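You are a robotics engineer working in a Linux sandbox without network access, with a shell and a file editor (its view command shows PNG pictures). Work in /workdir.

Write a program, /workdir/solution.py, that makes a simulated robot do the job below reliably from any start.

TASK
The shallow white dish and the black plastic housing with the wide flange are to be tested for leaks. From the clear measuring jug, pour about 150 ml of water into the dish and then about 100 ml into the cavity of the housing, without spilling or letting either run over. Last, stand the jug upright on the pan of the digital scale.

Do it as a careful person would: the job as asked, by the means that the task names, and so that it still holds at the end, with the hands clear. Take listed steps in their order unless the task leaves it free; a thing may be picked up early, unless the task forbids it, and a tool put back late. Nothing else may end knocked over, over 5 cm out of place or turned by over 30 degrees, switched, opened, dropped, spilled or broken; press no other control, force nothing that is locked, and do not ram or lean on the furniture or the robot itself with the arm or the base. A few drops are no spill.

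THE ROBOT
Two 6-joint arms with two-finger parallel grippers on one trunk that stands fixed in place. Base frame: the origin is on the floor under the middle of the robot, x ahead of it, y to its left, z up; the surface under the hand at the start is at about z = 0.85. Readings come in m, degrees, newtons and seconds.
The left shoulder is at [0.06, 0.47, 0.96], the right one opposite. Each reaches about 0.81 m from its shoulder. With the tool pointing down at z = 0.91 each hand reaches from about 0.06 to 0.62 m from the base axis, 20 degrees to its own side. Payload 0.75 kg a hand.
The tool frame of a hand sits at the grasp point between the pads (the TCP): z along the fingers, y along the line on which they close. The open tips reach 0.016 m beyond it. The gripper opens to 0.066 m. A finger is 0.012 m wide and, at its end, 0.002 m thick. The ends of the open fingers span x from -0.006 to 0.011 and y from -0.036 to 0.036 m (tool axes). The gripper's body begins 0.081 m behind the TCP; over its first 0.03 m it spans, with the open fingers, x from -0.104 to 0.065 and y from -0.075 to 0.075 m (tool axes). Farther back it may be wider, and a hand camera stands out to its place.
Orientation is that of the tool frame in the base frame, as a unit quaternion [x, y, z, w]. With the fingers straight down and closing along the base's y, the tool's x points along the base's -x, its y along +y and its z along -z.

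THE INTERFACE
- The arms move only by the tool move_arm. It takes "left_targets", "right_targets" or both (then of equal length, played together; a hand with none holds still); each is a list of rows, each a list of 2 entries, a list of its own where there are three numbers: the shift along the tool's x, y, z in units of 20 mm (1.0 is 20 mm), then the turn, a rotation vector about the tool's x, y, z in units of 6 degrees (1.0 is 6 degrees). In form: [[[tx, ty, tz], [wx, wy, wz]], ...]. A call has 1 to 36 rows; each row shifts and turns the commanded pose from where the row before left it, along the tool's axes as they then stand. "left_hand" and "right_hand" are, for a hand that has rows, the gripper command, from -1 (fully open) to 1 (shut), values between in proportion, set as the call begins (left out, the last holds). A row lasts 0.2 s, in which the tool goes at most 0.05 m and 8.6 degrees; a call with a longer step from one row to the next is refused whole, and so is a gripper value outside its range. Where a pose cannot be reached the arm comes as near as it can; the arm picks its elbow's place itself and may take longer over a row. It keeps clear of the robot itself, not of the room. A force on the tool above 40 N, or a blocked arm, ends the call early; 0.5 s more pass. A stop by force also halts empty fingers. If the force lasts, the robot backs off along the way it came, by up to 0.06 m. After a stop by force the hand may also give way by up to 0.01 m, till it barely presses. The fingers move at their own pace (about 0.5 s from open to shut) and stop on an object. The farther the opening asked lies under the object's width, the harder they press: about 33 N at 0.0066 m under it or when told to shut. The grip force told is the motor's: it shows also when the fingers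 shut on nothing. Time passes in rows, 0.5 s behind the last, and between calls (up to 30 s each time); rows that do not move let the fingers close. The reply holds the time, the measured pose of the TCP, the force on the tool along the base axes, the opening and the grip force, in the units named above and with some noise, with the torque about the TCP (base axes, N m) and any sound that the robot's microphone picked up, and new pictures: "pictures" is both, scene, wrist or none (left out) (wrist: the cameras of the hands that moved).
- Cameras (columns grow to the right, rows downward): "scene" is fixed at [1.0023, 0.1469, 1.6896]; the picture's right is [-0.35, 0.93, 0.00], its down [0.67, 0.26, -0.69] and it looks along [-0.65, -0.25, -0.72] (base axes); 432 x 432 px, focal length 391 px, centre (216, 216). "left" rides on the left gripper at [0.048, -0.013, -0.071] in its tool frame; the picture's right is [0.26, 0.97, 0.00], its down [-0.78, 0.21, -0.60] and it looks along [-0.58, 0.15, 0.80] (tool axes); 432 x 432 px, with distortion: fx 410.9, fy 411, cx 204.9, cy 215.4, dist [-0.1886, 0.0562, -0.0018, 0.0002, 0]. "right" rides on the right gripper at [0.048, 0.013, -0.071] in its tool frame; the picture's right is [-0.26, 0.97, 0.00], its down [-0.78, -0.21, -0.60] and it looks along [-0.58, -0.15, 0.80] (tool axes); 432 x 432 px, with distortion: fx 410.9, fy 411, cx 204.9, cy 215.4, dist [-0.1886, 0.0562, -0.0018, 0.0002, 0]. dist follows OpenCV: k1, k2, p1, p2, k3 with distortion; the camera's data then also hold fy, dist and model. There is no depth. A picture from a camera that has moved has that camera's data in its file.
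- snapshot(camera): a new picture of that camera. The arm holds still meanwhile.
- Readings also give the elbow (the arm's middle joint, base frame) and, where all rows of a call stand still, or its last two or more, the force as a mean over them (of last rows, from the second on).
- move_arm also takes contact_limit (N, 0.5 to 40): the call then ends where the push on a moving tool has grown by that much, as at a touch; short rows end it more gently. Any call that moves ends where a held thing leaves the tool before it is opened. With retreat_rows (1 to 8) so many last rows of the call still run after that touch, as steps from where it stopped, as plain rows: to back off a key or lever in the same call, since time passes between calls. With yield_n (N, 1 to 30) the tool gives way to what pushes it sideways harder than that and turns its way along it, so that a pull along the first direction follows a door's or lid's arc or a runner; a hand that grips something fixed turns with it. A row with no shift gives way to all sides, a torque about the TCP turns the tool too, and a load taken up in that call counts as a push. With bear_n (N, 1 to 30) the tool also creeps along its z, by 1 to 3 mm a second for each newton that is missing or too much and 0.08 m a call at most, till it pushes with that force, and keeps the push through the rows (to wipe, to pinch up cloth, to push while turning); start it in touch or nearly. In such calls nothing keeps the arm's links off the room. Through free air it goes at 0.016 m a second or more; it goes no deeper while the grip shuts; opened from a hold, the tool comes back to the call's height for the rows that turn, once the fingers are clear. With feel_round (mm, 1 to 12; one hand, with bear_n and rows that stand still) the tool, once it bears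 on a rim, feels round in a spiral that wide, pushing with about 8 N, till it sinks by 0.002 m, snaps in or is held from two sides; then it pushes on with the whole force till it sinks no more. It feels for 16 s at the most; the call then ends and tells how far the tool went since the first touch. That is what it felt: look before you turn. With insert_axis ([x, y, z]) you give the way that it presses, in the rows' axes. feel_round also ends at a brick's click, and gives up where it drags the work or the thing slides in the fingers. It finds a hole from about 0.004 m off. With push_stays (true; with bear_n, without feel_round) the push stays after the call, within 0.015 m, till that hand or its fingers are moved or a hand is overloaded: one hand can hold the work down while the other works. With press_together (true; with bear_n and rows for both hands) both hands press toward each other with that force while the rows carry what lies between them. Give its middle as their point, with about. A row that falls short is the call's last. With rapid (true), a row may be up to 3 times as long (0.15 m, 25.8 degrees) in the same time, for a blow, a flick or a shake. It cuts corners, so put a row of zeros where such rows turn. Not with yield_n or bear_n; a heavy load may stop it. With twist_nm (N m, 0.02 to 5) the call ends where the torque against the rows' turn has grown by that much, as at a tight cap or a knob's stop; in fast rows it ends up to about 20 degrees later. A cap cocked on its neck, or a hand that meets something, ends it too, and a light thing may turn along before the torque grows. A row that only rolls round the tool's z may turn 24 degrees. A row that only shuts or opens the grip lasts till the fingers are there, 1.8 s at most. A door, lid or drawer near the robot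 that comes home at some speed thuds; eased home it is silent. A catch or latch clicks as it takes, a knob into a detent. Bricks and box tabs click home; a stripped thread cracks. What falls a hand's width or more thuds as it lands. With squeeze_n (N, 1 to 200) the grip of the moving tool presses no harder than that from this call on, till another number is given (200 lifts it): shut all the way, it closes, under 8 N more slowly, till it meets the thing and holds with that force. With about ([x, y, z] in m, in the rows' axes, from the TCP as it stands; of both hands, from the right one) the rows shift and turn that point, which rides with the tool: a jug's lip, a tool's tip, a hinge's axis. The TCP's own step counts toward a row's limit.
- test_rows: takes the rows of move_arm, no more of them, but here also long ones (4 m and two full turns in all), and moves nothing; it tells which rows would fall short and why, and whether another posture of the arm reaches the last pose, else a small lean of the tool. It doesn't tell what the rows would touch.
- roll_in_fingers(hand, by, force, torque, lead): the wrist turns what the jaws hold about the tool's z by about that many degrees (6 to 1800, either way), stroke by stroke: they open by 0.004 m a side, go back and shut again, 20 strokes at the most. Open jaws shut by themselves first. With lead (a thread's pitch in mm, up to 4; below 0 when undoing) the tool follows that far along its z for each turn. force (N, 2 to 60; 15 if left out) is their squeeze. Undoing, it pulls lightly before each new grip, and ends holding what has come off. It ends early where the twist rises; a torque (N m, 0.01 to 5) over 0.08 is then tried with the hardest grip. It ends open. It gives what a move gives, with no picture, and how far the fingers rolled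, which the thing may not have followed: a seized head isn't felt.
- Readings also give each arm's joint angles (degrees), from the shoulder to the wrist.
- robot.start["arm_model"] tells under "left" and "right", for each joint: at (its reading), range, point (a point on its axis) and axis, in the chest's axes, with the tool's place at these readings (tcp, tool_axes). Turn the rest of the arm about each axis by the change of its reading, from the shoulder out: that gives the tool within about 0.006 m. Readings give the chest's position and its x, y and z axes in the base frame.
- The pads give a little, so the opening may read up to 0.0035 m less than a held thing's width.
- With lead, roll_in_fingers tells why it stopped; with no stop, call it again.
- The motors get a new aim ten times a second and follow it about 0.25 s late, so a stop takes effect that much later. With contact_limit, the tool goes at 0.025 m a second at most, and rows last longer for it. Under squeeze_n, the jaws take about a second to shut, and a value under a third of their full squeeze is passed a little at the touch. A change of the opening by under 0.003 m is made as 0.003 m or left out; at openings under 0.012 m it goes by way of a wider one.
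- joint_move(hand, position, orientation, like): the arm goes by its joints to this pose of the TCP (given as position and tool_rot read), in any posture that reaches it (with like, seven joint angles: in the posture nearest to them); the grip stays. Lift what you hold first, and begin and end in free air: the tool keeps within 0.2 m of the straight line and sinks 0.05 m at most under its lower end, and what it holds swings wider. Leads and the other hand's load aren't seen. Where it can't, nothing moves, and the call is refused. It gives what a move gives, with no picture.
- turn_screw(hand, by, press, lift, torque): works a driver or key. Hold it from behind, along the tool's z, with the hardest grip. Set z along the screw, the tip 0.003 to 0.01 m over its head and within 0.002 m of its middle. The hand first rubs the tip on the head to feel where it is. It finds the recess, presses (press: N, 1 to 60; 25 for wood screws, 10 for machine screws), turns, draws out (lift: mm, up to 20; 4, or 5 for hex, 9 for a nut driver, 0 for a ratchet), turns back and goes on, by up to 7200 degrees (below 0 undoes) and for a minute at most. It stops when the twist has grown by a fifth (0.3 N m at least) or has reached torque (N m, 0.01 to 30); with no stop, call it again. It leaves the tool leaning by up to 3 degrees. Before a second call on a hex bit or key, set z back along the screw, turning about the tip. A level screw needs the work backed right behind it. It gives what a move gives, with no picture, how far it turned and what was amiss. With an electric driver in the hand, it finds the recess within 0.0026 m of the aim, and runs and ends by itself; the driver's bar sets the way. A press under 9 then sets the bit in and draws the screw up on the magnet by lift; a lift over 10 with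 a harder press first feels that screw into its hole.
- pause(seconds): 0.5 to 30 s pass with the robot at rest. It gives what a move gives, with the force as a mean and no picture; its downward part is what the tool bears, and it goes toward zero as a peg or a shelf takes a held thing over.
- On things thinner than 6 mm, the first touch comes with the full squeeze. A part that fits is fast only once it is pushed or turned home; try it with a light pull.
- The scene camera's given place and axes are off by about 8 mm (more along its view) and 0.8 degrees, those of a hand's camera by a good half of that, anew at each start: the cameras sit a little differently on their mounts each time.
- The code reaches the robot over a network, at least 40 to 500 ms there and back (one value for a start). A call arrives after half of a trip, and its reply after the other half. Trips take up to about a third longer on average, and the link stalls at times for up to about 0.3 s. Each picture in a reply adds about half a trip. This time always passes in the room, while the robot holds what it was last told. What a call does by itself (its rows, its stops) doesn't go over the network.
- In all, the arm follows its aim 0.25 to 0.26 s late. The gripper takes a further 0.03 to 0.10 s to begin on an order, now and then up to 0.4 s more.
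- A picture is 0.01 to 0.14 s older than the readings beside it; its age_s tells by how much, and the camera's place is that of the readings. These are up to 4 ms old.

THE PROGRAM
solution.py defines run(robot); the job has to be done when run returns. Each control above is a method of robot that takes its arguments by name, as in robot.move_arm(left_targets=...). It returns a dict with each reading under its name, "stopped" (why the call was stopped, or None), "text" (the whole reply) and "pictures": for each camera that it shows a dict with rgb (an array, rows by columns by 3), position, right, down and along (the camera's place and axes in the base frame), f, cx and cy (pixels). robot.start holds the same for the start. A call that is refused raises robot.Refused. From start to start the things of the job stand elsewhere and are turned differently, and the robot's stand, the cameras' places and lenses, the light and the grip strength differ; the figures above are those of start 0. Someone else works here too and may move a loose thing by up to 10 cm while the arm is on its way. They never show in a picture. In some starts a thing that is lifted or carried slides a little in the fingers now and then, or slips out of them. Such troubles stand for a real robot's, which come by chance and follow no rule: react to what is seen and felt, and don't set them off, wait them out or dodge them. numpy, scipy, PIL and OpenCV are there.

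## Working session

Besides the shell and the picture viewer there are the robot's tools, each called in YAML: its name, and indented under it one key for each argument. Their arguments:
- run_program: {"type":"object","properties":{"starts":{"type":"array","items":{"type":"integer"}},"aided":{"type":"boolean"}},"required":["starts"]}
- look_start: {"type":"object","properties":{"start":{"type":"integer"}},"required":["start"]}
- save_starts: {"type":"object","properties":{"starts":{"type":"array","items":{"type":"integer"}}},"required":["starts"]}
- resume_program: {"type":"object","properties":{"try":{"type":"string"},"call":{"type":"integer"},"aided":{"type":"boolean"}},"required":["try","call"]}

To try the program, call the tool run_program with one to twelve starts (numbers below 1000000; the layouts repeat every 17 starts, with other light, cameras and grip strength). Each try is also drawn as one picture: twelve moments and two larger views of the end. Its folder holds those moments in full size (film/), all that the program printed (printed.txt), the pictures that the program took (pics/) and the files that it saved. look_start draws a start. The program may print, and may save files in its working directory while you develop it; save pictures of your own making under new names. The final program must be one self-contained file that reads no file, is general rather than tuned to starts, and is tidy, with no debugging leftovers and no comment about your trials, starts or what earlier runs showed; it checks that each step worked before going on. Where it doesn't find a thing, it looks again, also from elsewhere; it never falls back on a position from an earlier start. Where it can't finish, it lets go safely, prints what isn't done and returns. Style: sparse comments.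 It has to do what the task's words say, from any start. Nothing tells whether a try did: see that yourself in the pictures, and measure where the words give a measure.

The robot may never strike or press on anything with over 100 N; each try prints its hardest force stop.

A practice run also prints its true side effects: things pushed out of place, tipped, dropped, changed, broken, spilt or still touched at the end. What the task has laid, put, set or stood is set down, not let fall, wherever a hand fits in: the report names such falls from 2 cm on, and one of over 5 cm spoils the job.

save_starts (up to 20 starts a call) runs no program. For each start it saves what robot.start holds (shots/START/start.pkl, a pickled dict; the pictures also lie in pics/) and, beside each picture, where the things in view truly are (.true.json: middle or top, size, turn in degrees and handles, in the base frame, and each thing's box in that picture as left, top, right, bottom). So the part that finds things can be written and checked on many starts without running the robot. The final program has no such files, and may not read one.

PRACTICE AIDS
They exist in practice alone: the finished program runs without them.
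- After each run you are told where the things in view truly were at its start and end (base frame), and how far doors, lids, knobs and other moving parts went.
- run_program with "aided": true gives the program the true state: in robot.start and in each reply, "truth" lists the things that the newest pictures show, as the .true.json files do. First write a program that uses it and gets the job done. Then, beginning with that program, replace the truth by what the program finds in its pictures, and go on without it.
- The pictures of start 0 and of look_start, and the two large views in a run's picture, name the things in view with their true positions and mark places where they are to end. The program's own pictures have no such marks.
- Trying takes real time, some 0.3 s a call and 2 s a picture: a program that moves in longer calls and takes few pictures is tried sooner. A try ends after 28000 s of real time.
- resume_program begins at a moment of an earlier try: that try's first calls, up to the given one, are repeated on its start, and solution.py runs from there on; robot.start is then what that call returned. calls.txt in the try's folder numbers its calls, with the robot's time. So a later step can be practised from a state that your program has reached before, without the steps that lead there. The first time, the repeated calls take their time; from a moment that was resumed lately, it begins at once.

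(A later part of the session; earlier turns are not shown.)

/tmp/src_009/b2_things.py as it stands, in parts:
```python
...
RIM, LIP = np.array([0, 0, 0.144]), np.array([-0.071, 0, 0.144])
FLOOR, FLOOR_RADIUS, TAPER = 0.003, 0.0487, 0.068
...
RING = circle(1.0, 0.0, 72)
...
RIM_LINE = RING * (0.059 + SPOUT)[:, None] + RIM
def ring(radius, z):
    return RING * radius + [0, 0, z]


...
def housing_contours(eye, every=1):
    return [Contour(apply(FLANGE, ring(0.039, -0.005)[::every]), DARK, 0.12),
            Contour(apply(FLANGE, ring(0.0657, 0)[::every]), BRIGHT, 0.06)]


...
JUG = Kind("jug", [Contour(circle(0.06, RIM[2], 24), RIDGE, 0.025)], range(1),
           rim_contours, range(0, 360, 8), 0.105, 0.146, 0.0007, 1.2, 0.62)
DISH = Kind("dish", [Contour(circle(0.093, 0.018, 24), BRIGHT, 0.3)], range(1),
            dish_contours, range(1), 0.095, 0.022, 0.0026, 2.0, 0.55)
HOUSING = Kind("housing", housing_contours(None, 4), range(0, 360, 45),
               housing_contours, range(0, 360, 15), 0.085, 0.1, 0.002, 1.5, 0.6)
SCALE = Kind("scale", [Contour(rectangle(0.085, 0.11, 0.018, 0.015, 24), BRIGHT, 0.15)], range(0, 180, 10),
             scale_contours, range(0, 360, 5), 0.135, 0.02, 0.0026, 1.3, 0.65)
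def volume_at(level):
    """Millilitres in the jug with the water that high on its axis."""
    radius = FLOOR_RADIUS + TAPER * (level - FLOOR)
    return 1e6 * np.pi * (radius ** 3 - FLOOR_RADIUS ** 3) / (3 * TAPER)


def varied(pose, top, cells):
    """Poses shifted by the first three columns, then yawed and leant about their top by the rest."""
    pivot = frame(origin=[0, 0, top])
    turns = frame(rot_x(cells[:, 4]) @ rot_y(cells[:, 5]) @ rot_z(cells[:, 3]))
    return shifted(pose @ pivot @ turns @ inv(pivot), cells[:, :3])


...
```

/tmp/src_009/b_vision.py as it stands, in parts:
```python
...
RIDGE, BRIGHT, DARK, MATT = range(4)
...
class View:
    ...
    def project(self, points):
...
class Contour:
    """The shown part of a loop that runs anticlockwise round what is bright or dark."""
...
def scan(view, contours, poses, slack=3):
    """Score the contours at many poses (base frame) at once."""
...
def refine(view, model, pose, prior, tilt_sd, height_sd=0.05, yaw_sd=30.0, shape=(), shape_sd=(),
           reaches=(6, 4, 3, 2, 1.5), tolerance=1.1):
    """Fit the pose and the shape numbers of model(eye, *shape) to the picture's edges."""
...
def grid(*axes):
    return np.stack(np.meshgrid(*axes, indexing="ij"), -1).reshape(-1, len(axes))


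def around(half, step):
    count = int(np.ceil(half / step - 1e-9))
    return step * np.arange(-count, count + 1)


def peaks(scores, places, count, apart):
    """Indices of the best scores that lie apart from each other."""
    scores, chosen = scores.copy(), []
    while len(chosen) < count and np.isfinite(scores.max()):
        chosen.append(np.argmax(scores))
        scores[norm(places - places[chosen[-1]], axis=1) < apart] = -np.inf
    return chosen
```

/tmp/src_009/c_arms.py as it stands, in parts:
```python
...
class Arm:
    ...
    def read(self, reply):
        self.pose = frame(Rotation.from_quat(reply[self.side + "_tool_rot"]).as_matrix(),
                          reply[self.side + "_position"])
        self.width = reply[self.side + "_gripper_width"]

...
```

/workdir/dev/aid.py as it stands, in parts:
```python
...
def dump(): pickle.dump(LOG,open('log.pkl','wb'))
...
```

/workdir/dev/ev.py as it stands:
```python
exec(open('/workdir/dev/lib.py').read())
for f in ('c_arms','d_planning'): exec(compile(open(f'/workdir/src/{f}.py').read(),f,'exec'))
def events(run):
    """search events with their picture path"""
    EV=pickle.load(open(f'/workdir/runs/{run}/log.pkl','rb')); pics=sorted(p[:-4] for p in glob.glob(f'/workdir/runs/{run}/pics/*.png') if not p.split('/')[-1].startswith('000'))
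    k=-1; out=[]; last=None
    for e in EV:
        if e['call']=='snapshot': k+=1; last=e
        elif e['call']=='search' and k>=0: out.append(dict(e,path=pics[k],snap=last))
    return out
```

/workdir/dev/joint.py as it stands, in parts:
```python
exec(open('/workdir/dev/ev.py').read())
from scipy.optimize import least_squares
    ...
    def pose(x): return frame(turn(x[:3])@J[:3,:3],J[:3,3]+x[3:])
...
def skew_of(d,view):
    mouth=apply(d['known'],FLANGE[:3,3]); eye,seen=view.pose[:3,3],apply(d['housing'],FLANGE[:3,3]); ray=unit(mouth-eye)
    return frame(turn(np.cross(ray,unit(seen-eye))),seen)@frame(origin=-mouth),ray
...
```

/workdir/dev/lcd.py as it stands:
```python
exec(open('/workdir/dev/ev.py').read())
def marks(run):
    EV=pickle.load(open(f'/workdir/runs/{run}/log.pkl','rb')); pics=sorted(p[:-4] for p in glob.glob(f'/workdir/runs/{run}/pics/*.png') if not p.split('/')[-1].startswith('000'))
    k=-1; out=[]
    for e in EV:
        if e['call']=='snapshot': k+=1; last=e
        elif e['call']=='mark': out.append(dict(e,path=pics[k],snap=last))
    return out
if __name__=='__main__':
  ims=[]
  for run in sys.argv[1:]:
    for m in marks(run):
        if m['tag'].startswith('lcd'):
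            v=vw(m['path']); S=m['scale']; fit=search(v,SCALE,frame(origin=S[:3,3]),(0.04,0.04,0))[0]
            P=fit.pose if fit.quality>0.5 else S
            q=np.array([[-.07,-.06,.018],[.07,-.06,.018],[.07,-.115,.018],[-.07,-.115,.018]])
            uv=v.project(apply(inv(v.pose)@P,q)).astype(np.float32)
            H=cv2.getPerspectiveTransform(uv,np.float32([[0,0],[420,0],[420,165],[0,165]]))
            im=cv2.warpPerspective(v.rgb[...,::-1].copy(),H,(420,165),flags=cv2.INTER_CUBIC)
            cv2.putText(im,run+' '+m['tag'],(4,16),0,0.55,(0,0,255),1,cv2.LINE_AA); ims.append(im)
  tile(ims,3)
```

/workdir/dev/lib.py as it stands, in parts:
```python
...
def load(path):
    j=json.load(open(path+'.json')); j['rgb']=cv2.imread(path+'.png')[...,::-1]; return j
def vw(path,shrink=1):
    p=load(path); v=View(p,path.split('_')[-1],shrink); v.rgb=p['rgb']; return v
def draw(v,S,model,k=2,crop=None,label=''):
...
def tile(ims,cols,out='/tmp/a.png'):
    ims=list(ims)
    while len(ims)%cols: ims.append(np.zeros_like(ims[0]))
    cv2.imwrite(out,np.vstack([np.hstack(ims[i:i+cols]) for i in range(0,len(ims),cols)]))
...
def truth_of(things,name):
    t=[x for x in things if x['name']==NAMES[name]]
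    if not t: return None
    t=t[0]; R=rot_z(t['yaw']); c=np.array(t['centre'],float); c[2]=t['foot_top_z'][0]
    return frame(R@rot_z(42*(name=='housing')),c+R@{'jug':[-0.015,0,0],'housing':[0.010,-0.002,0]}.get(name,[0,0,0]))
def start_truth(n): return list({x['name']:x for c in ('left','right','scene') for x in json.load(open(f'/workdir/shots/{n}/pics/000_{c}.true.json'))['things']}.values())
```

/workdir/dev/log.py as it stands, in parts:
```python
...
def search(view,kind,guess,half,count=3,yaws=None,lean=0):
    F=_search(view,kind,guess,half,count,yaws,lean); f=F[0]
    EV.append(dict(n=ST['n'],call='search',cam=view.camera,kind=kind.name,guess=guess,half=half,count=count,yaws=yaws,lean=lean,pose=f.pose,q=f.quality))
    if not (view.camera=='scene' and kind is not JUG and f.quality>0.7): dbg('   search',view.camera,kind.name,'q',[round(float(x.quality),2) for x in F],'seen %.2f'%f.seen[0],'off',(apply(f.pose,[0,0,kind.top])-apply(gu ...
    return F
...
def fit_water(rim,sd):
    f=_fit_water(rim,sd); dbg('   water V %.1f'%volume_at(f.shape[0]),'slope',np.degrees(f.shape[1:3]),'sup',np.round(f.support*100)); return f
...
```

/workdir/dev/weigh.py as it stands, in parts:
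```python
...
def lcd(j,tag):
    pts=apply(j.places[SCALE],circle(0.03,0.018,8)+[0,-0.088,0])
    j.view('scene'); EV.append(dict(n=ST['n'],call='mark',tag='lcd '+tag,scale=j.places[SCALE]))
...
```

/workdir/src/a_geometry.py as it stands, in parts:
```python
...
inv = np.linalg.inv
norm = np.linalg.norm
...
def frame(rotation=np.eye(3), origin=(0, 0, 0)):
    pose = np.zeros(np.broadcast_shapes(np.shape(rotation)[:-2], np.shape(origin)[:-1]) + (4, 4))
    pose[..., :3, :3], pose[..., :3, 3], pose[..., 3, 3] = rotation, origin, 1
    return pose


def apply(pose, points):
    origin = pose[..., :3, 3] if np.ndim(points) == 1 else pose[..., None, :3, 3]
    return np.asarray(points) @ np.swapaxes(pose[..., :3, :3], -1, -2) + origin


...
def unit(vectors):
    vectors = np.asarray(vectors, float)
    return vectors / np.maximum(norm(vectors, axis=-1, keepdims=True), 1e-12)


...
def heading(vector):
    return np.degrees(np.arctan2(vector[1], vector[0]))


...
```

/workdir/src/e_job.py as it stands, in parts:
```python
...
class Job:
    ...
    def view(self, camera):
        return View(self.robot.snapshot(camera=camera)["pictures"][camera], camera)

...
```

```bash
cd /workdir; python - <<'E'
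import re
s=open('dev/ev.py').read()
s=s.replace("""    k=-1; out=[]; last=None
    for e in EV:
""","""    k=-1; out=[]; last=None; read={}
    for e in EV:
        if 'read' in e: read=dict(read,**e['read']); e['read']=read
""")
open('dev/ev.py','w').write(s)
E
python dev/joint.py
```

```text
009_start12 156 hq 0.97 q 0.21 front 0.81 true [-3. -5.  7.] miss [-52.  91.  17.] along 32
009_start12 159 hq 0.95 q 0.41 front 0.60 true [-3. -5.  7.] miss [-16.  64. -25.] along 59
009_start12 162 hq 0.95 q 0.58 front 0.91 true [-3. -5.  7.] miss [ 3.  9. -8.] along 11
009_start12 175 hq 0.91 q 0.58 front 0.86 true [  6. -15.  10.] miss [ 4.  8. -4.] along 8
009_start12 189 hq 0.92 q 0.62 front 0.86 true [ -3. -12.  10.] miss [ 4. 10. -8.] along 13
009_start12 202 hq 0.90 q 0.37 front 0.68 true [-9. -9. 10.] miss [ -8.  39. -18.] along 38
009_start12 205 hq 0.90 q 0.55 front 0.84 true [-8. -9. 11.] miss [  7.   8. -12.] along 16
010_start1 137 hq 0.95 q 0.38 front 0.83 true [ 12. -29.  26.] miss [-6. 23. -6.] along 20
010_start1 140 hq 0.91 q 0.39 front 0.90 true [ 13. -30.  26.] miss [-11.   2.  -3.] along -3
010_start1 143 hq 0.95 q 0.60 front 0.80 true [ 12. -29.  27.] miss [-0. 12. -8.] along 12
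010_start1 162 hq 0.85 q 0.54 front 0.80 true [ 10. -37.  23.] miss [ 2. 13. -9.] along 15
010_start1 165 hq 0.88 q 0.38 front 0.90 true [ 10. -37.  23.] miss [-24.   0.   4.] along -17
010_start1 168 hq 0.91 q 0.38 front 0.67 true [ 11. -38.  23.] miss [-10.  34.  -9.] along 31
010_start1 186 hq 0.84 q 0.49 front 0.80 true [  8. -41.  24.] miss [  2.  16. -11.] along 18
010_start1 189 hq 0.88 q 0.36 front 0.87 true [  7. -40.  23.] miss [ 19.  17. -12.] along 26
010_start1 192 hq 0.68 q 0.45 front 0.47 true [  8. -40.  24.] miss [-7. 28.  0.] along 17
010_start1 210 hq 0.69 q 0.55 front 0.79 true [  8. -41.  24.] miss [-2. -3.  1.] along -3
010_start1 212 hq 0.88 q 0.24 front 0.87 true [  8. -39.  23.] miss [12.  5.  2.] along 8
010_start1 214 hq 0.84 q 0.47 front 0.46 true [  9. -39.  22.] miss [-20.  67. -21.] along 62
010_start14 152 hq 0.95 q 0.30 front 0.83 true [-14. -10.  17.] miss [  0.  17. -10.] along 18
010_start14 154 hq 0.97 q 0.64 front 0.89 true [-14. -10.  17.] miss [  6.  10. -12.] along 16
010_start14 157 hq 0.90 q 0.39 front 0.59 true [-14. -10.  17.] miss [-3. 19. -7.] along 16
010_start14 175 hq 0.95 q 0.21 front 0.79 true [-20. -12.  17.] miss [26. 21. -2.] along 23
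010_start14 177 hq 0.93 q 0.61 front 0.84 true [-20. -13.  17.] miss [  6.  11. -11.] along 15
010_start14 180 hq 0.83 q 0.45 front 0.51 true [-19. -13.  18.] miss [-1. 10. -8.] along 12
010_start14 197 hq 0.84 q 0.17 front 0.85 true [-20. -11.  14.] miss [ 39.  21. -18.] along 42
010_start14 199 hq 0.84 q 0.48 front 0.58 true [-20. -11.  15.] miss [ 1.  4. -7.] along 9
010_start14 202 hq 0.87 q 0.30 front 0.31 true [-20. -11.  15.] miss [ -0. -10.  -0.] along -6
010_start14 221 hq 0.66 q 0.23 front 0.82 true [-18. -10.  12.] miss [-13. -17.  25.] along -32
010_start14 223 hq 0.84 q 0.52 front 0.54 true [-18. -10.  11.] miss [ 1.  6. -8.] along 10
010_start14 226 hq 0.87 q 0.29 front 0.27 true [-19. -10.  11.] miss [49. 23. 16.] along -5
010_start14 243 hq 0.83 q 0.29 front 0.82 true [-21. -12.  12.] miss [ 14.  23. -17.] along 30
010_start14 245 hq 0.84 q 0.49 front 0.54 true [-20. -12.  12.] miss [ 1. 10. -8.] along 12
010_start14 248 hq 0.86 q 0.30 front 0.27 true [-20. -11.  12.] miss [ 6. 16. -4.] along 12
```

```bash
cd /workdir; cat > /tmp/sz.py <<'E'
exec(open('/workdir/dev/ev.py').read())
R={k.name:[] for k in (JUG,DISH,HOUSING,SCALE)}
for n in range(20):
    T=start_truth(n)
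    for cam in ('scene','left','right'):
        v=vw(f'/workdir/shots/{n}/pics/000_{cam}'); eye=v.pose[:3,3]
        for K in (JUG,DISH,HOUSING,SCALE):
            P=truth_of(T,K.name)
            if P is None: continue
            top=[0,0,{'jug':.144,'housing':.076}.get(K.name,K.top)]
            uv=v.project(apply(inv(v.pose)@P,np.array([top])))
            if uv.min()<60 or uv.max()>372: continue
            f=search(v,K,frame(origin=P[:3,3]),(0.04,0.04,0.02),2,lean=5*(cam!='scene'))[0]
            if f.quality<0.7: continue
            g=refine(f.view,K.contours,f.pose,f.pose,3.0,0.2,reaches=(3,2,2,1.5,1.5,1.5),tolerance=K.tolerance)
            R[K.name].append((cam,norm(apply(g.pose,top)-eye)/norm(apply(P,top)-eye)))
for k,r in R.items():
    for c in ('scene','hand'):
        a=np.array([x for cam,x in r if (cam=='scene')==(c=='scene')])
        if len(a): print(k,c,len(a),'%.4f +- %.4f'%(np.median(a),a.std()))
E
python /tmp/sz.py
```

```text
jug scene 16 1.0103 +- 0.0103
jug hand 2 1.0033 +- 0.0230
dish scene 20 1.0036 +- 0.0110
dish hand 13 1.0454 +- 0.0410
housing scene 20 0.9854 +- 0.0108
housing hand 6 0.9801 +- 0.0179
scale scene 20 1.0041 +- 0.0107
```

```bash
cd /workdir; sed -i 's/ring(0.039, -0.005)/ring(0.04, -0.005)/; s/ring(0.0657, 0)/ring(0.0677, 0)/' src/b2_things.py; cat > /tmp/z.py <<'E'
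exec(open('/workdir/dev/ev.py').read())
D=pickle.load(open('/tmp/joint.pkl','rb'))
ims=[]
for i in (0,1,2,7,8,9,11,15,18):
    d=D[i]; v=vw(d['path']); ims.append(draw(v,None,None,1,label='%d %s %d'%(i,d['run'],d['n'])))
tile(ims,3)
E
python /tmp/z.py
```

```text
(no output)
```

View /tmp/a.png

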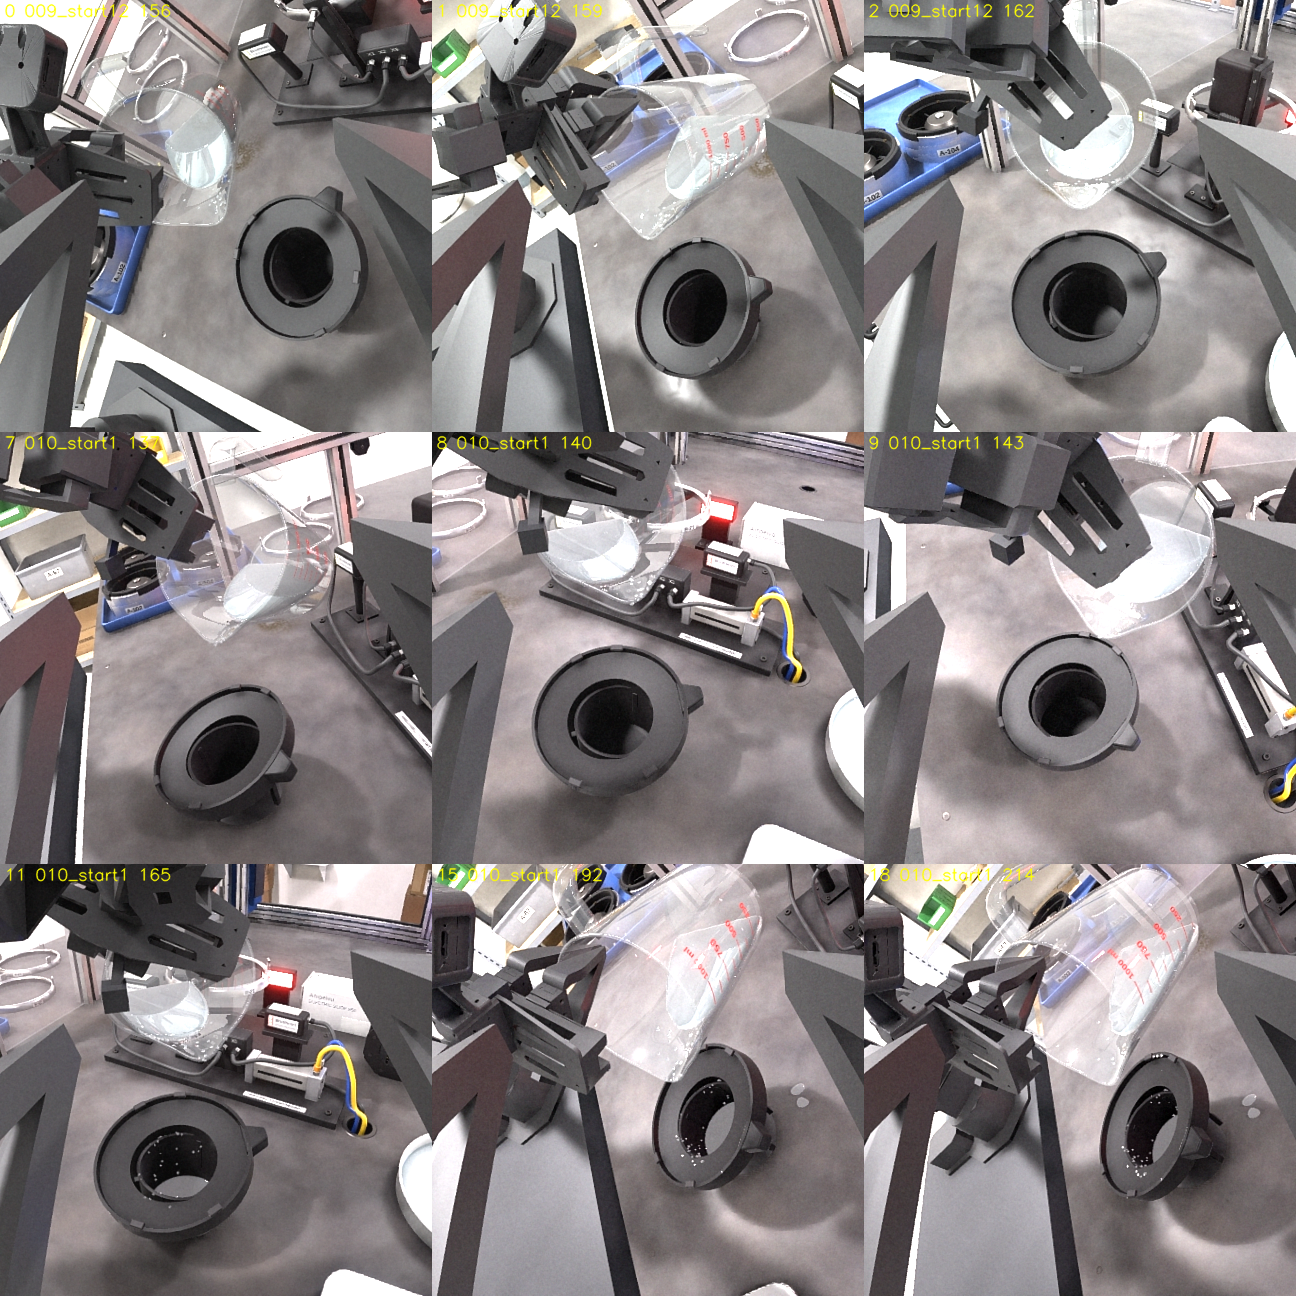

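```bash
cd /workdir; grep -E "TOP|pour|lip_error|measure" runs/010_start1/dbg.txt | cut -c1-220; cat > /tmp/z.py <<'E'
exec(open('/workdir/dev/ev.py').read())
D=pickle.load(open('/tmp/joint.pkl','rb'))
ims=[]
for i in (10,12,13,14,15,16):
    d=D[i]; v=vw(d['path']); ims.append(draw(v,None,None,1,label='%d %s %d'%(i,d['run'],d['n'])))
for f in sorted(glob.glob('/workdir/runs/010_start1/film/*'))[-3:]:
    im=cv2.imread(f); print(f,im.shape); ims.append(cv2.resize(im[180:300,240:360] if im.shape[0]<450 else im,(432,432),interpolation=cv2.INTER_CUBIC))
tile(ims,3)
E
python /tmp/z.py
```

```text
 33  66.8 measure V=339.5 read tilt 5.8 w 0.0028 | true tilt 5 rot [-1.1  1.3 -4.1] liperr [ 7.  -7.6 -8. ] footerr [ 2.8 -0.3 -9.6] grip [0. 0. 0.] [-2.1 -4.9  5.2]
 46  96.4   TOP read tilt 61.0 w 0.0028 | true tilt 59 rot [ 0.   1.9 -3.6] liperr [-7.3 -1.8  2.3] footerr [-3.2 -0.7 -3.1] mouth ahead/left [-290.2   -6.4] lipz 106 q [ 28.6  37.3  52.2  52.2  84.  -24.5]
 47  98.9 pour course 290 onset 53.8 tilt 61.1
 54 115.1 measure V=312.9 read tilt 1.8 w 0.0028 | true tilt 1 rot [-1.7  1.2 -4.5] liperr [  6.2 -10.4  -9.1] footerr [  1.2  -1.5 -10.7] grip [ 1.2 -2.2  4.1] [-1.3 -4.7  5.7]
 61 136.7   TOP read tilt 67.2 w 0.0026 | true tilt 66 rot [ 2.6  1.6 -4.3] liperr [-0.6 -3.5  5.9] footerr [-2.1 -3.9  1.6] mouth ahead/left [-295.5    6.2] lipz 88 q [ 25.7  36.6  58.9  59.3  82.4 -30.6]
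 62 139.0 pour course 290 onset 61.0 tilt 67.0
 70 156.7 measure V=197.7 read tilt 0.3 w 0.0026 | true tilt 2 rot [ 1.4  1.1 -4.3] liperr [ 4.6 -7.5 -8.6] footerr [ 5.2 -4.2 -9.9] grip [ 0.4 -2.3  1.6] [-1.2 -4.4  5.2]
 76 174.0   TOP read tilt 67.3 w 0.0026 | true tilt 66 rot [ 5.2  1.9 -3. ] liperr [4.2 0.5 5.1] footerr [-4.7 -2.9  0.3] mouth ahead/left [-292.8   10.8] lipz 86 q [ 25.9  37.   58.9  59.7  81.6 -31.7]
 77 175.8 pour course 290 onset 66.8 tilt 67.2
 85 193.5 measure V=184.7 read tilt 0.6 w 0.0026 | true tilt 1 rot [-0.3  0.8 -4.6] liperr [ 6.7 -7.4 -8.7] footerr [ 3.4 -1.5 -9.7] grip [ 1.7 -1.3  1.7] [-1.3 -4.1  5.6]
132 292.2 measure V=184.0 read tilt 6.3 w 0.0026 | true tilt 6 rot [-2.6  1.3  0.5] liperr [23.2  0.5 12.6] footerr [24.3 -6.1 10.9] grip [0. 0. 0.] [ -2.3  -6.  -25.7]
143 332.1 lip_error [ 12.4 -11.4   5.1] truth(+housing err) read tilt 56.4 w 0.0026 | true tilt 56 rot [-8.2  1.1  0.1] liperr [ 5.3 -5.9 21.5] footerr [ 20.1 -20.3  19.5]
148 349.0   TOP read tilt 67.3 w 0.0026 | true tilt 66 rot [-4.2  1.6  1.4] liperr [  5.9 -17.3  29.4] footerr [ 12.9 -23.2  25.5] mouth ahead/left [-0.2 -7.3] lipz 172 q [-56.   17.5  79.4  57.7  96.4 -76.4]
149 351.4 pour course 230 onset 61.4 tilt 67.8
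157 372.4 measure V=174.8 read tilt 1.4 w 0.0026 | true tilt 4 rot [-2.1  2.2  0.4] liperr [23.7 -0.3 13.7] footerr [25.3 -7.4 11.3] grip [-5.7 -3.7  2. ] [ -3.6  -5.7 -25.8]
168 412.2 lip_error [ 11.7 -16.7   3.7] truth(+housing err) read tilt 63.0 w 0.0026 | true tilt 62 rot [-5.3  1.2  0.6] liperr [  6.2 -16.4  19.7] footerr [ 15.6 -25.1  16.7]
172 427.5   TOP read tilt 72.8 w 0.0026 | true tilt 72 rot [-6.1  1.3  1. ] liperr [  3.5 -20.5  23.4] footerr [ 14.4 -29.8  20.6] mouth ahead/left [ 3.2 -3.3] lipz 161 q [-57.7  19.7  80.   62.1  99.  -79.2]
173 429.8 pour course 230 onset 67.8 tilt 73.7
181 451.1 measure V=107.8 read tilt 1.1 w 0.0026 | true tilt 2 rot [-1.4  2.4  0.5] liperr [24.2 -0.6 14.3] footerr [23.9 -7.3 11.5] grip [-6.3 -3.   3. ] [ -3.3  -5.7 -26.1]
192 491.3 lip_error [  5.6 -14.4  11.2] truth(+housing err) read tilt 68.7 w 0.0026 | true tilt 68 rot [-7.2  1.3  0.6] liperr [  2.6 -17.8  17.5] footerr [ 15.6 -29.5  14.7]
196 504.0   TOP read tilt 74.1 w 0.0026 | true tilt 73 rot [-8.6  1.9  1.1] liperr [ -1.2 -20.9  23.9] footerr [ 14.  -34.5  20.1] mouth ahead/left [ -0.1 -11. ] lipz 153 q [-58.2  21.8  79.   63.2  98.6 -80.7]
197 505.9 pour course 230 onset 73.6 tilt 75.3
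205 527.6 measure V=94.7 read tilt 0.3 w 0.0026 | true tilt 2 rot [-0.8  1.9 -0.1] liperr [24.  -0.3 14. ] footerr [23.6 -5.6 11.7] grip [-6.5 -3.4  1.7] [ -3.2  -5.1 -26. ]
214 554.9 lip_error [-7.  21.3  3. ] truth(+housing err) read tilt 70.1 w 0.0025 | true tilt 69 rot [-4.3  1.2  0.8] liperr [  5.5 -19.7  18.9] footerr [ 13.2 -25.9  15.9]
217 565.2   TOP read tilt 74.6 w 0.0025 | true tilt 74 rot [-6.   0.9  1.1] liperr [  1.8 -20.7  21.9] footerr [ 12.2 -29.6  19.7] mouth ahead/left [-15.8 -48. ] lipz 143 q [-59.1  32.2  64.1  64.5 103.1 -74.6]
218 566.9 pour course 230 onset 74.7 tilt 75.5
226 588.6 measure V=85.4 read tilt 0.2 w 0.0025 | true tilt 2 rot [-0.7  2.1  0.1] liperr [24.7  0.2 13.4] footerr [23.6 -5.1 10.9] grip [-7.2 -4.2  3.2] [ -2.8  -5.2 -26. ]
/workdir/runs/010_start1/film/09_627s.png (400, 640, 3)
/workdir/runs/010_start1/film/10_647s.png (400, 640, 3)
/workdir/runs/010_start1/film/11_673s.png (400, 640, 3)
```

View /tmp/a.png

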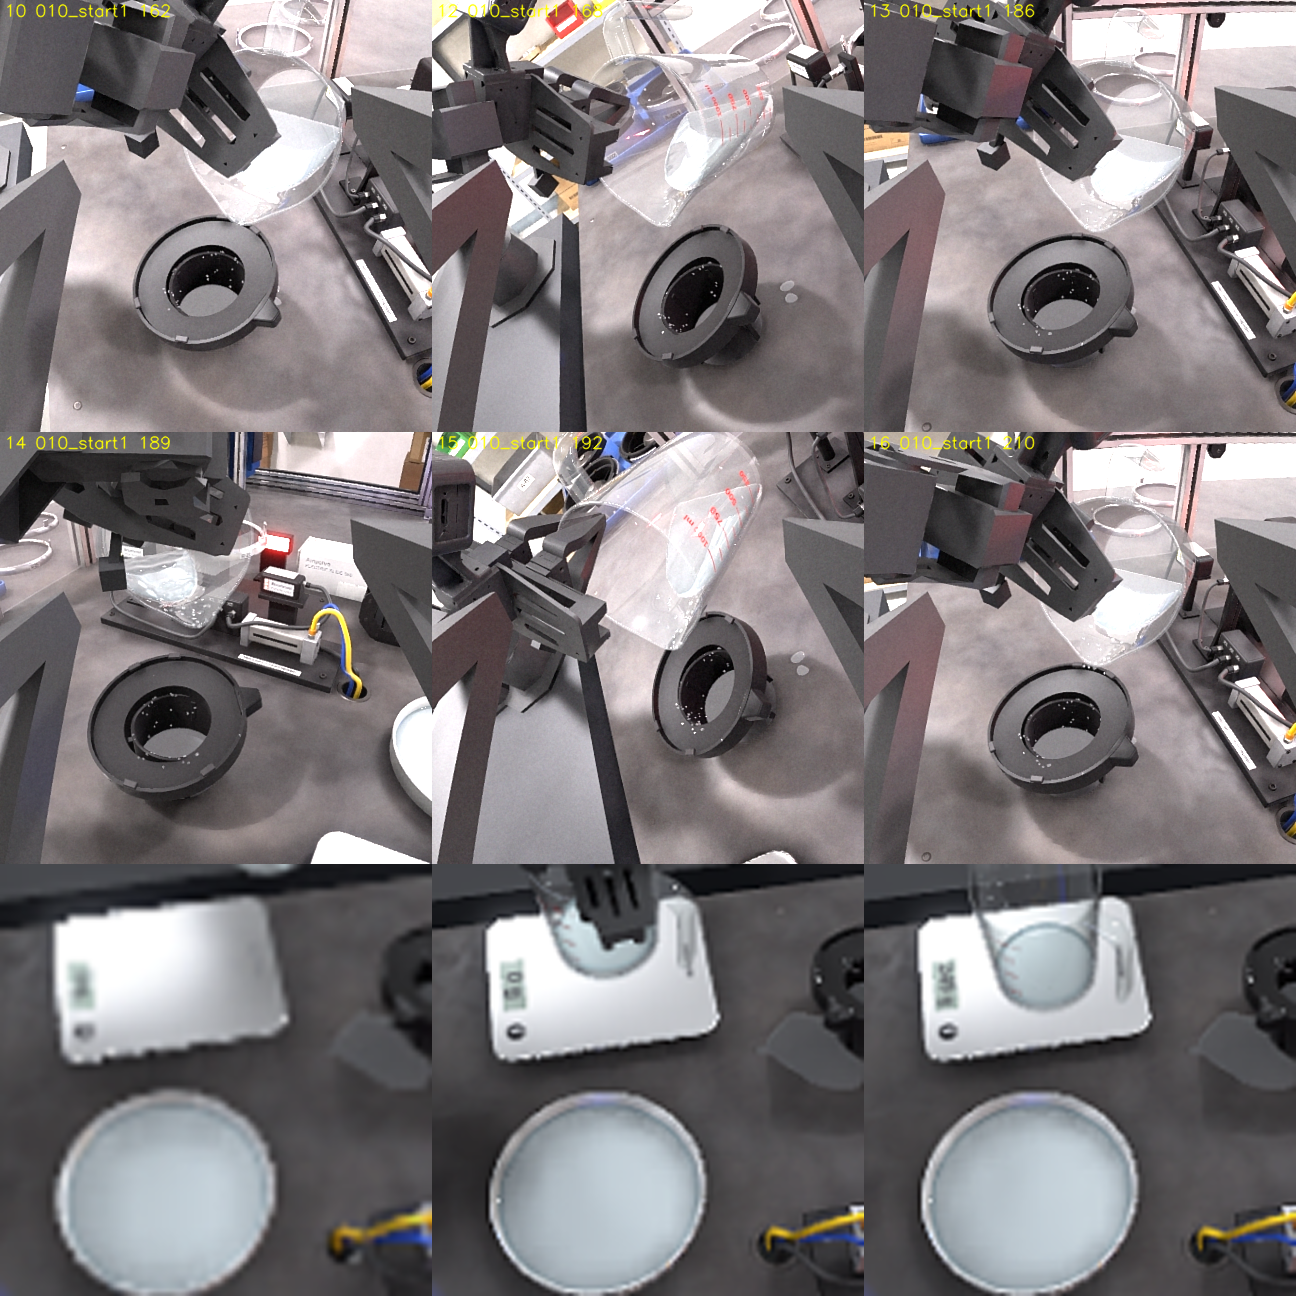

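```bash
cd /workdir; cat > /tmp/j2.py <<'E'
exec(open('/workdir/dev/joint.py').read().split("if __name__")[0])
D=pickle.load(open('/tmp/joint.pkl','rb'))
for d in D:
    v=vw(d['path']); f=search(v,HOUSING,d['known'],(0.06,0.06,0.04),2,lean=5)[0]; print('%.2f'%d['hq'],'%.2f'%f.quality,end=' | '); d['housing'],d['hq']=f.pose,f.quality
pickle.dump(D,open('/tmp/joint2.pkl','wb'))
E
time python /tmp/j2.py
cat > /tmp/j3.py <<'E'
exec(open('/workdir/dev/joint.py').read().split("if __name__")[0])
np.set_printoptions(precision=0)
D=pickle.load(open('/tmp/joint2.pkl','rb'))
C=float(sys.argv[1]) if len(sys.argv)>1 else 0.04
def body_contours(eye):
    outside = RING[:, :2] @ eye[:2] - 0.06 - TAPER * (eye[2] - RIM[2]) > 0
    foot = ring(0.0505, 0)
    out=[Contour(RIM_LINE, RIDGE, 0.025), Contour(RIM_LINE*[1.012,1.012,1], BRIGHT, C, ~outside)]
    if outside.sum()>4:
        out+= [Contour(RIM_LINE, DARK, C, outside),Contour(foot,BRIGHT,C,outside)]
        for i in np.flatnonzero(outside!=np.roll(outside,1)):
            ends=[ring(0.0597,0.144)[i],foot[i]][::1 if outside[i] else -1]
            out.append(Contour(np.linspace(*ends,22),BRIGHT,C,slice(2,-2)))
    return out
def fit_body(view,guess):
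    eye=apply(inv(guess),view.pose[:3,3]); ray=unit(apply(guess,RIM)-view.pose[:3,3])
    cells=grid(around(0.036,0.004),around(0.036,0.004),around(0.015,0.015),around(6,6),around(4,4),around(4,4))
    cells=cells[norm(cells[:,:2],axis=1)<0.042]
    cells[:,:3]=cells[:,:3]@view.pose[:3,:3].T
    poses=varied(guess,RIM[2],cells); sc=scan(view,body_contours(eye),poses,3)
    fits=[refine(view,body_contours,p,p,3.0,0.03,5.0,tolerance=1.3) for p in poses[peaks(sc,cells*[1,1,1,0.0005,0.001,0.001],6,0.01)]]
    def score(f):
        n=np.array([len(c.points) for c in body_contours(apply(inv(f.pose),view.pose[:3,3]))])*f.seen
        return n@f.support/n.sum()
    return sorted([(score(f),f) for f in fits],key=lambda x:-x[0])
ims=[]
for d in D:
    v=vw(d['path']); sk,ray=skew_of(d,v); t=time.time(); F=fit_body(v,sk@d['jug']); q,f=F[0]
    E=[apply(inv(sk)@f.pose,LIP)-apply(d['jug'],LIP) for _,f in F]; e=E[0]
    alt=[qq for (qq,_),x in zip(F,E) if norm(np.cross(x-e,ray))>0.008]
    print(d['run'],d['n'],'hq %.2f oq %.2f q %.2f alt %.2f'%(d['hq'],d['oq'],q,alt[0] if alt else 0),'front %.2f'%(-ray@d['jug'][:3,2]),'miss',1000*(e-d['true']),'along %.0f side %.0f'%(1000*(e-d['true'])@ray,1000*norm(np.cross(e-d['true'],ray))),f.support*100,'%.1fs'%(time.time()-t))
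    ims.append(draw(v,f,body_contours,1,label='%s n%d q%.2f'%(d['run'][4:],d['n'],q)))
tile(ims[:12],4,'/tmp/a.png'); tile(ims[12:24],4,'/tmp/b.png'); tile(ims[24:],4,'/tmp/c.png')
E
python /tmp/j3.py
```

```text
0.97 0.97 | 0.95 0.95 | 0.95 0.94 | 0.91 0.92 | 0.92 0.92 | 0.90 0.91 | 0.90 0.90 | 0.95 0.95 | 0.91 0.91 | 0.95 0.95 | 0.85 0.84 | 0.88 0.88 | 0.91 0.90 | 0.84 0.85 | 0.88 0.87 | 0.68 0.69 | 0.69 0.68 | 0.88 0.86 | 0.84 0.77 | 0.95 0.95 | 0.97 0.98 | 0.90 0.90 | 0.95 0.95 | 0.93 0.94 | 0.83 0.83 | 0.84 0.85 | 0.84 0.84 | 0.87 0.87 | 0.66 0.83 | 0.84 0.84 | 0.87 0.86 | 0.83 0.83 | 0.84 0.84 | 0.86 0.86 | 009_start12 156 hq 0.97 oq 0.21 q 0.35 alt 0.32 front 0.81 miss [-9. 22.  1.] along 10 side 21 [18. 42. 14. 35. 72. 78.] 1.0s
009_start12 159 hq 0.95 oq 0.41 q 0.59 alt 0.57 front 0.60 miss [-3.  1.  2.] along -0 side 3 [39. 68. 75. 80. 89. 37.] 1.2s
009_start12 162 hq 0.94 oq 0.58 q 0.69 alt 0.31 front 0.91 miss [-2.  4.  2.] along -1 side 5 [60. 78.] 0.9s
009_start12 175 hq 0.92 oq 0.58 q 0.64 alt 0.54 front 0.86 miss [0. 2. 7.] along -5 side 5 [52. 76.] 1.0s
009_start12 189 hq 0.92 oq 0.62 q 0.69 alt 0.58 front 0.86 miss [-4. 12. -1.] along 5 side 11 [63. 75.] 1.1s
009_start12 202 hq 0.91 oq 0.37 q 0.49 alt 0.48 front 0.68 miss [-9. 26. -6.] along 21 side 20 [ 35.  41.  45.  61. 100.  61.] 1.0s
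009_start12 205 hq 0.90 oq 0.55 q 0.65 alt 0.28 front 0.84 miss [ 2. -2.  2.] along -2 side 3 [54. 76.] 1.0s
010_start1 137 hq 0.95 oq 0.38 q 0.43 alt 0.39 front 0.83 miss [-9. 22.  2.] along 14 side 19 [22. 63. 20. 38. 72. 92.] 1.0s
010_start1 140 hq 0.91 oq 0.39 q 0.43 alt 0.42 front 0.90 miss [ -2.  19. -12.] along 14 side 17 [40. 63. 26. 15. 47. 38.] 0.9s
010_start1 143 hq 0.95 oq 0.60 q 0.55 alt 0.41 front 0.80 miss [ 2. 13. -8.] along 13 side 9 [50. 59.] 1.0s
010_start1 162 hq 0.84 oq 0.54 q 0.57 alt 0.38 front 0.80 miss [ 3. 14. -8.] along 15 side 8 [43. 65. 14. 75.  0. 89.] 1.0s
010_start1 165 hq 0.88 oq 0.38 q 0.48 alt 0.41 front 0.90 miss [12. 14. -6.] along 16 side 11 [ 30.  54.  18.  19.  89. 100.] 1.0s
010_start1 168 hq 0.90 oq 0.38 q 0.44 alt 0.39 front 0.67 miss [-11.  24.   0.] along 18 side 19 [30. 38. 38. 84. 33. 78.] 1.1s
010_start1 186 hq 0.85 oq 0.49 q 0.51 alt 0.45 front 0.80 miss [  5.  22. -15.] along 26 side 9 [ 41.  54.  43.  71. 100.  28.] 1.1s
010_start1 189 hq 0.87 oq 0.36 q 0.42 alt 0.41 front 0.87 miss [21. 10. -2.] along 18 side 16 [30. 63. 40. 37. 19. 68.] 1.0s
010_start1 192 hq 0.69 oq 0.45 q 0.42 alt 0.40 front 0.47 miss [ 11.  39. -13.] along 27 side 33 [29. 22. 57. 71. 83. 50.] 1.0s
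010_start1 210 hq 0.68 oq 0.55 q 0.44 alt 0.42 front 0.79 miss [ 29.  65. -26.] along 64 side 41 [32. 43. 64. 29. 76. 56.] 1.0s
010_start1 212 hq 0.86 oq 0.24 q 0.35 alt 0.30 front 0.87 miss [14. 11. -8.] along 18 side 7 [18. 56. 20. 17. 67. 44.] 1.0s
010_start1 214 hq 0.77 oq 0.47 q 0.40 alt 0.38 front 0.46 miss [-17.  34. -25.] along 44 side 10 [28. 48. 44. 30. 43. 78.] 1.0s
010_start14 152 hq 0.95 oq 0.30 q 0.42 alt 0.34 front 0.83 miss [-3. 11. -2.] along 8 side 9 [21. 55. 48. 56. 78. 28.] 1.0s
010_start14 154 hq 0.98 oq 0.64 q 0.71 alt 0.43 front 0.89 miss [-0.  7. -2.] along 4 side 7 [65. 78.] 0.7s
010_start14 157 hq 0.90 oq 0.39 q 0.46 alt 0.46 front 0.59 miss [ 1. 10. -2.] along 6 side 8 [21. 42. 75. 39. 83. 83.] 1.0s
010_start14 175 hq 0.95 oq 0.21 q 0.36 alt 0.32 front 0.79 miss [-3.  8. -1.] along 4 side 7 [15. 51. 36. 63. 63. 17.] 1.0s
010_start14 177 hq 0.94 oq 0.61 q 0.66 alt 0.33 front 0.84 miss [ 0.  6. -1.] along 2 side 6 [61. 72.] 0.8s
010_start14 180 hq 0.83 oq 0.45 q 0.42 alt 0.41 front 0.51 miss [-1. 21. -4.] along 14 side 16 [26. 53. 74. 24. 30. 56.] 0.9s
010_start14 197 hq 0.85 oq 0.17 q 0.39 alt 0.35 front 0.85 miss [ 11.  22. -13.] along 25 side 11 [12. 53.  0. 60. 67. 77.] 1.0s
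010_start14 199 hq 0.84 oq 0.48 q 0.47 alt 0.45 front 0.58 miss [-1.  1.  1.] along -0 side 2 [ 42.  59.   4.  77. 100.  30.] 1.0s
010_start14 202 hq 0.87 oq 0.30 q 0.51 alt 0.00 front 0.31 miss [-2.  9. -2.] along 8 side 6 [24. 76. 63. 35. 83. 73.] 1.0s
010_start14 221 hq 0.83 oq 0.23 q 0.47 alt 0.40 front 0.82 miss [ 12.  11. -12.] along 20 side 3 [ 14.  62.   0.  75. 100.  78.] 1.0s
010_start14 223 hq 0.84 oq 0.52 q 0.52 alt 0.51 front 0.54 miss [ 0. 31. -9.] along 23 side 23 [41. 74. 31. 20. 94. 55.] 1.0s
010_start14 226 hq 0.86 oq 0.29 q 0.60 alt 0.00 front 0.27 miss [-3. 11. -1.] along 9 side 7 [37. 76. 67. 71. 75. 94.] 1.0s
010_start14 243 hq 0.83 oq 0.29 q 0.45 alt 0.27 front 0.82 miss [ 14.  22. -16.] along 29 side 9 [24. 52. 13. 85. 44. 97.] 1.0s
010_start14 245 hq 0.84 oq 0.49 q 0.53 alt 0.53 front 0.54 miss [ 0. 32. -8.] along 23 side 23 [ 39.  73.  33.  48. 100.  49.] 1.1s
010_start14 248 hq 0.86 oq 0.30 q 0.59 alt 0.43 front 0.27 miss [-3. 10. -1.] along 8 side 7 [43. 76. 60. 38. 78. 89.] 1.1s
real	0m34.403s
user	0m30.548s
sys	0m2.077s
```

View /tmp/a.png

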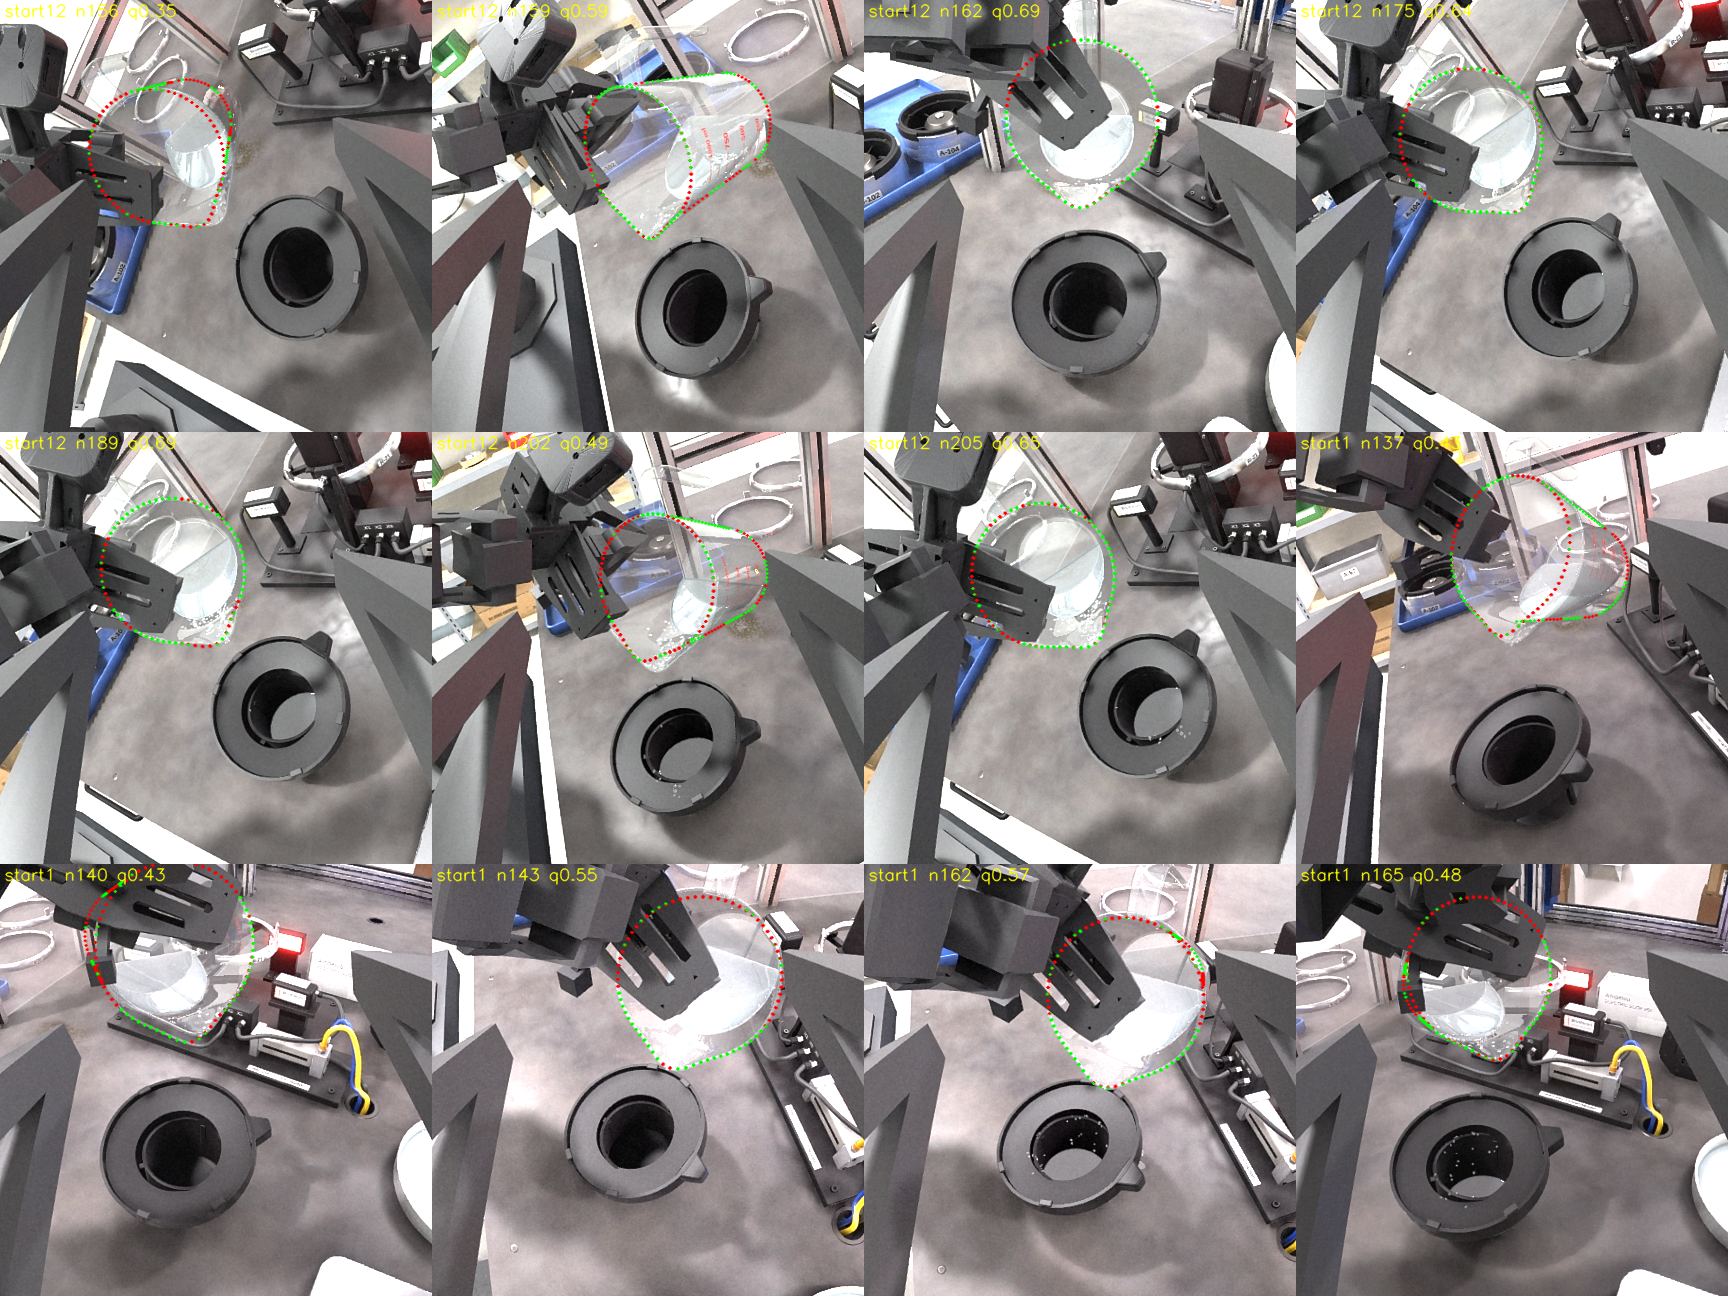

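```bash
cd /workdir; cat > /tmp/x.py <<'E'
exec(open('/workdir/dev/lcd.py').read().split("if __name__")[0])
np.set_printoptions(precision=1)
TR={'010_start1':[338.4,184.7,84.7],'010_start14':[343.7,182.6,75.3]}
ims=[]
for run in TR:
    for m in marks(run):
        if m['tag'].startswith('extra'):
            v=vw(m['path']); J=m['guess']; rim=search(v,JUG,J,(0.04,0.04,0.035),4,range(-16,17,8),10)[0]; f=fit_water(rim,16)
            e=apply(inv(f.pose),v.pose[:3,3])-[0,0,0.07]
            print(run,m['tag'],'el %.0f az %.0f d %.2f'%(np.degrees(np.arcsin(unit(e)[2])),heading(e),norm(e)),'q %.2f'%rim.quality,'dV %.1f'%(volume_at(f.shape[0])-TR[run][int(m['tag'][-1])]),f.support*100)
            ims.append(draw(v,f,jug_contours,1,label=run+m['tag']))
tile(ims[:12],4)
E
python /tmp/x.py
```

```text
010_start1 extra 0 el 28 az -155 d 0.29 q 0.69 dV -1.3 [ 67.4 100.   75.9  72.9]
010_start1 extra 0 el 38 az -154 d 0.29 q 0.78 dV -1.9 [ 78.8 100.   65.5 100. ]
010_start1 extra 0 el 57 az -135 d 0.35 q 0.88 dV 15.8 [ 85.9  91.6 100.   91.7]
010_start1 extra 1 el 16 az -123 d 0.27 q 0.55 dV 344.7 [62.5 21.  39.7 42.7]
010_start1 extra 1 el 33 az -135 d 0.28 q 0.69 dV -0.6 [ 68.2 100.   70.7  95.8]
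010_start1 extra 1 el 55 az -134 d 0.30 q 0.81 dV 18.9 [ 78.6 100.  100.   95.8]
010_start1 extra 2 el 17 az -161 d 0.28 q 0.66 dV 67.2 [45.4 23.4 79.3 19.7]
010_start1 extra 2 el 30 az -156 d 0.27 q 0.66 dV 1.7 [ 66.6  81.5  96.6 100. ]
010_start1 extra 2 el 53 az -145 d 0.28 q 0.69 dV 2.8 [ 73.2  79.   48.3 100. ]
010_start14 extra 0 el 13 az -136 d 0.32 q 0.43 dV 279.8 [41.2 25.9 66.1 48.2]
010_start14 extra 0 el 35 az -118 d 0.30 q 0.79 dV -11.4 [ 78.8  96.2  58.6 100. ]
010_start14 extra 0 el 55 az -104 d 0.32 q 0.71 dV 2.6 [ 69.4  88.9 100.   91.7]
010_start14 extra 1 el 13 az -135 d 0.33 q 0.55 dV -10.0 [54.4 16.8 31.  67.1]
010_start14 extra 1 el 33 az -100 d 0.30 q 0.68 dV -3.8 [ 67.3 100.   72.4 100. ]
010_start14 extra 1 el 54 az -103 d 0.35 q 0.70 dV 13.4 [ 68.9 100.  100.   95.8]
010_start14 extra 2 el 20 az -147 d 0.22 q 0.44 dV 600.1 [33.6 10.3 36.5 37.2]
010_start14 extra 2 el 19 az -154 d 0.26 q 0.51 dV -4.3 [31.5 44.4 82.8 43.9]
010_start14 extra 2 el 48 az -154 d 0.29 q 0.77 dV 4.3 [ 77.8  80.1  69.  100. ]
```

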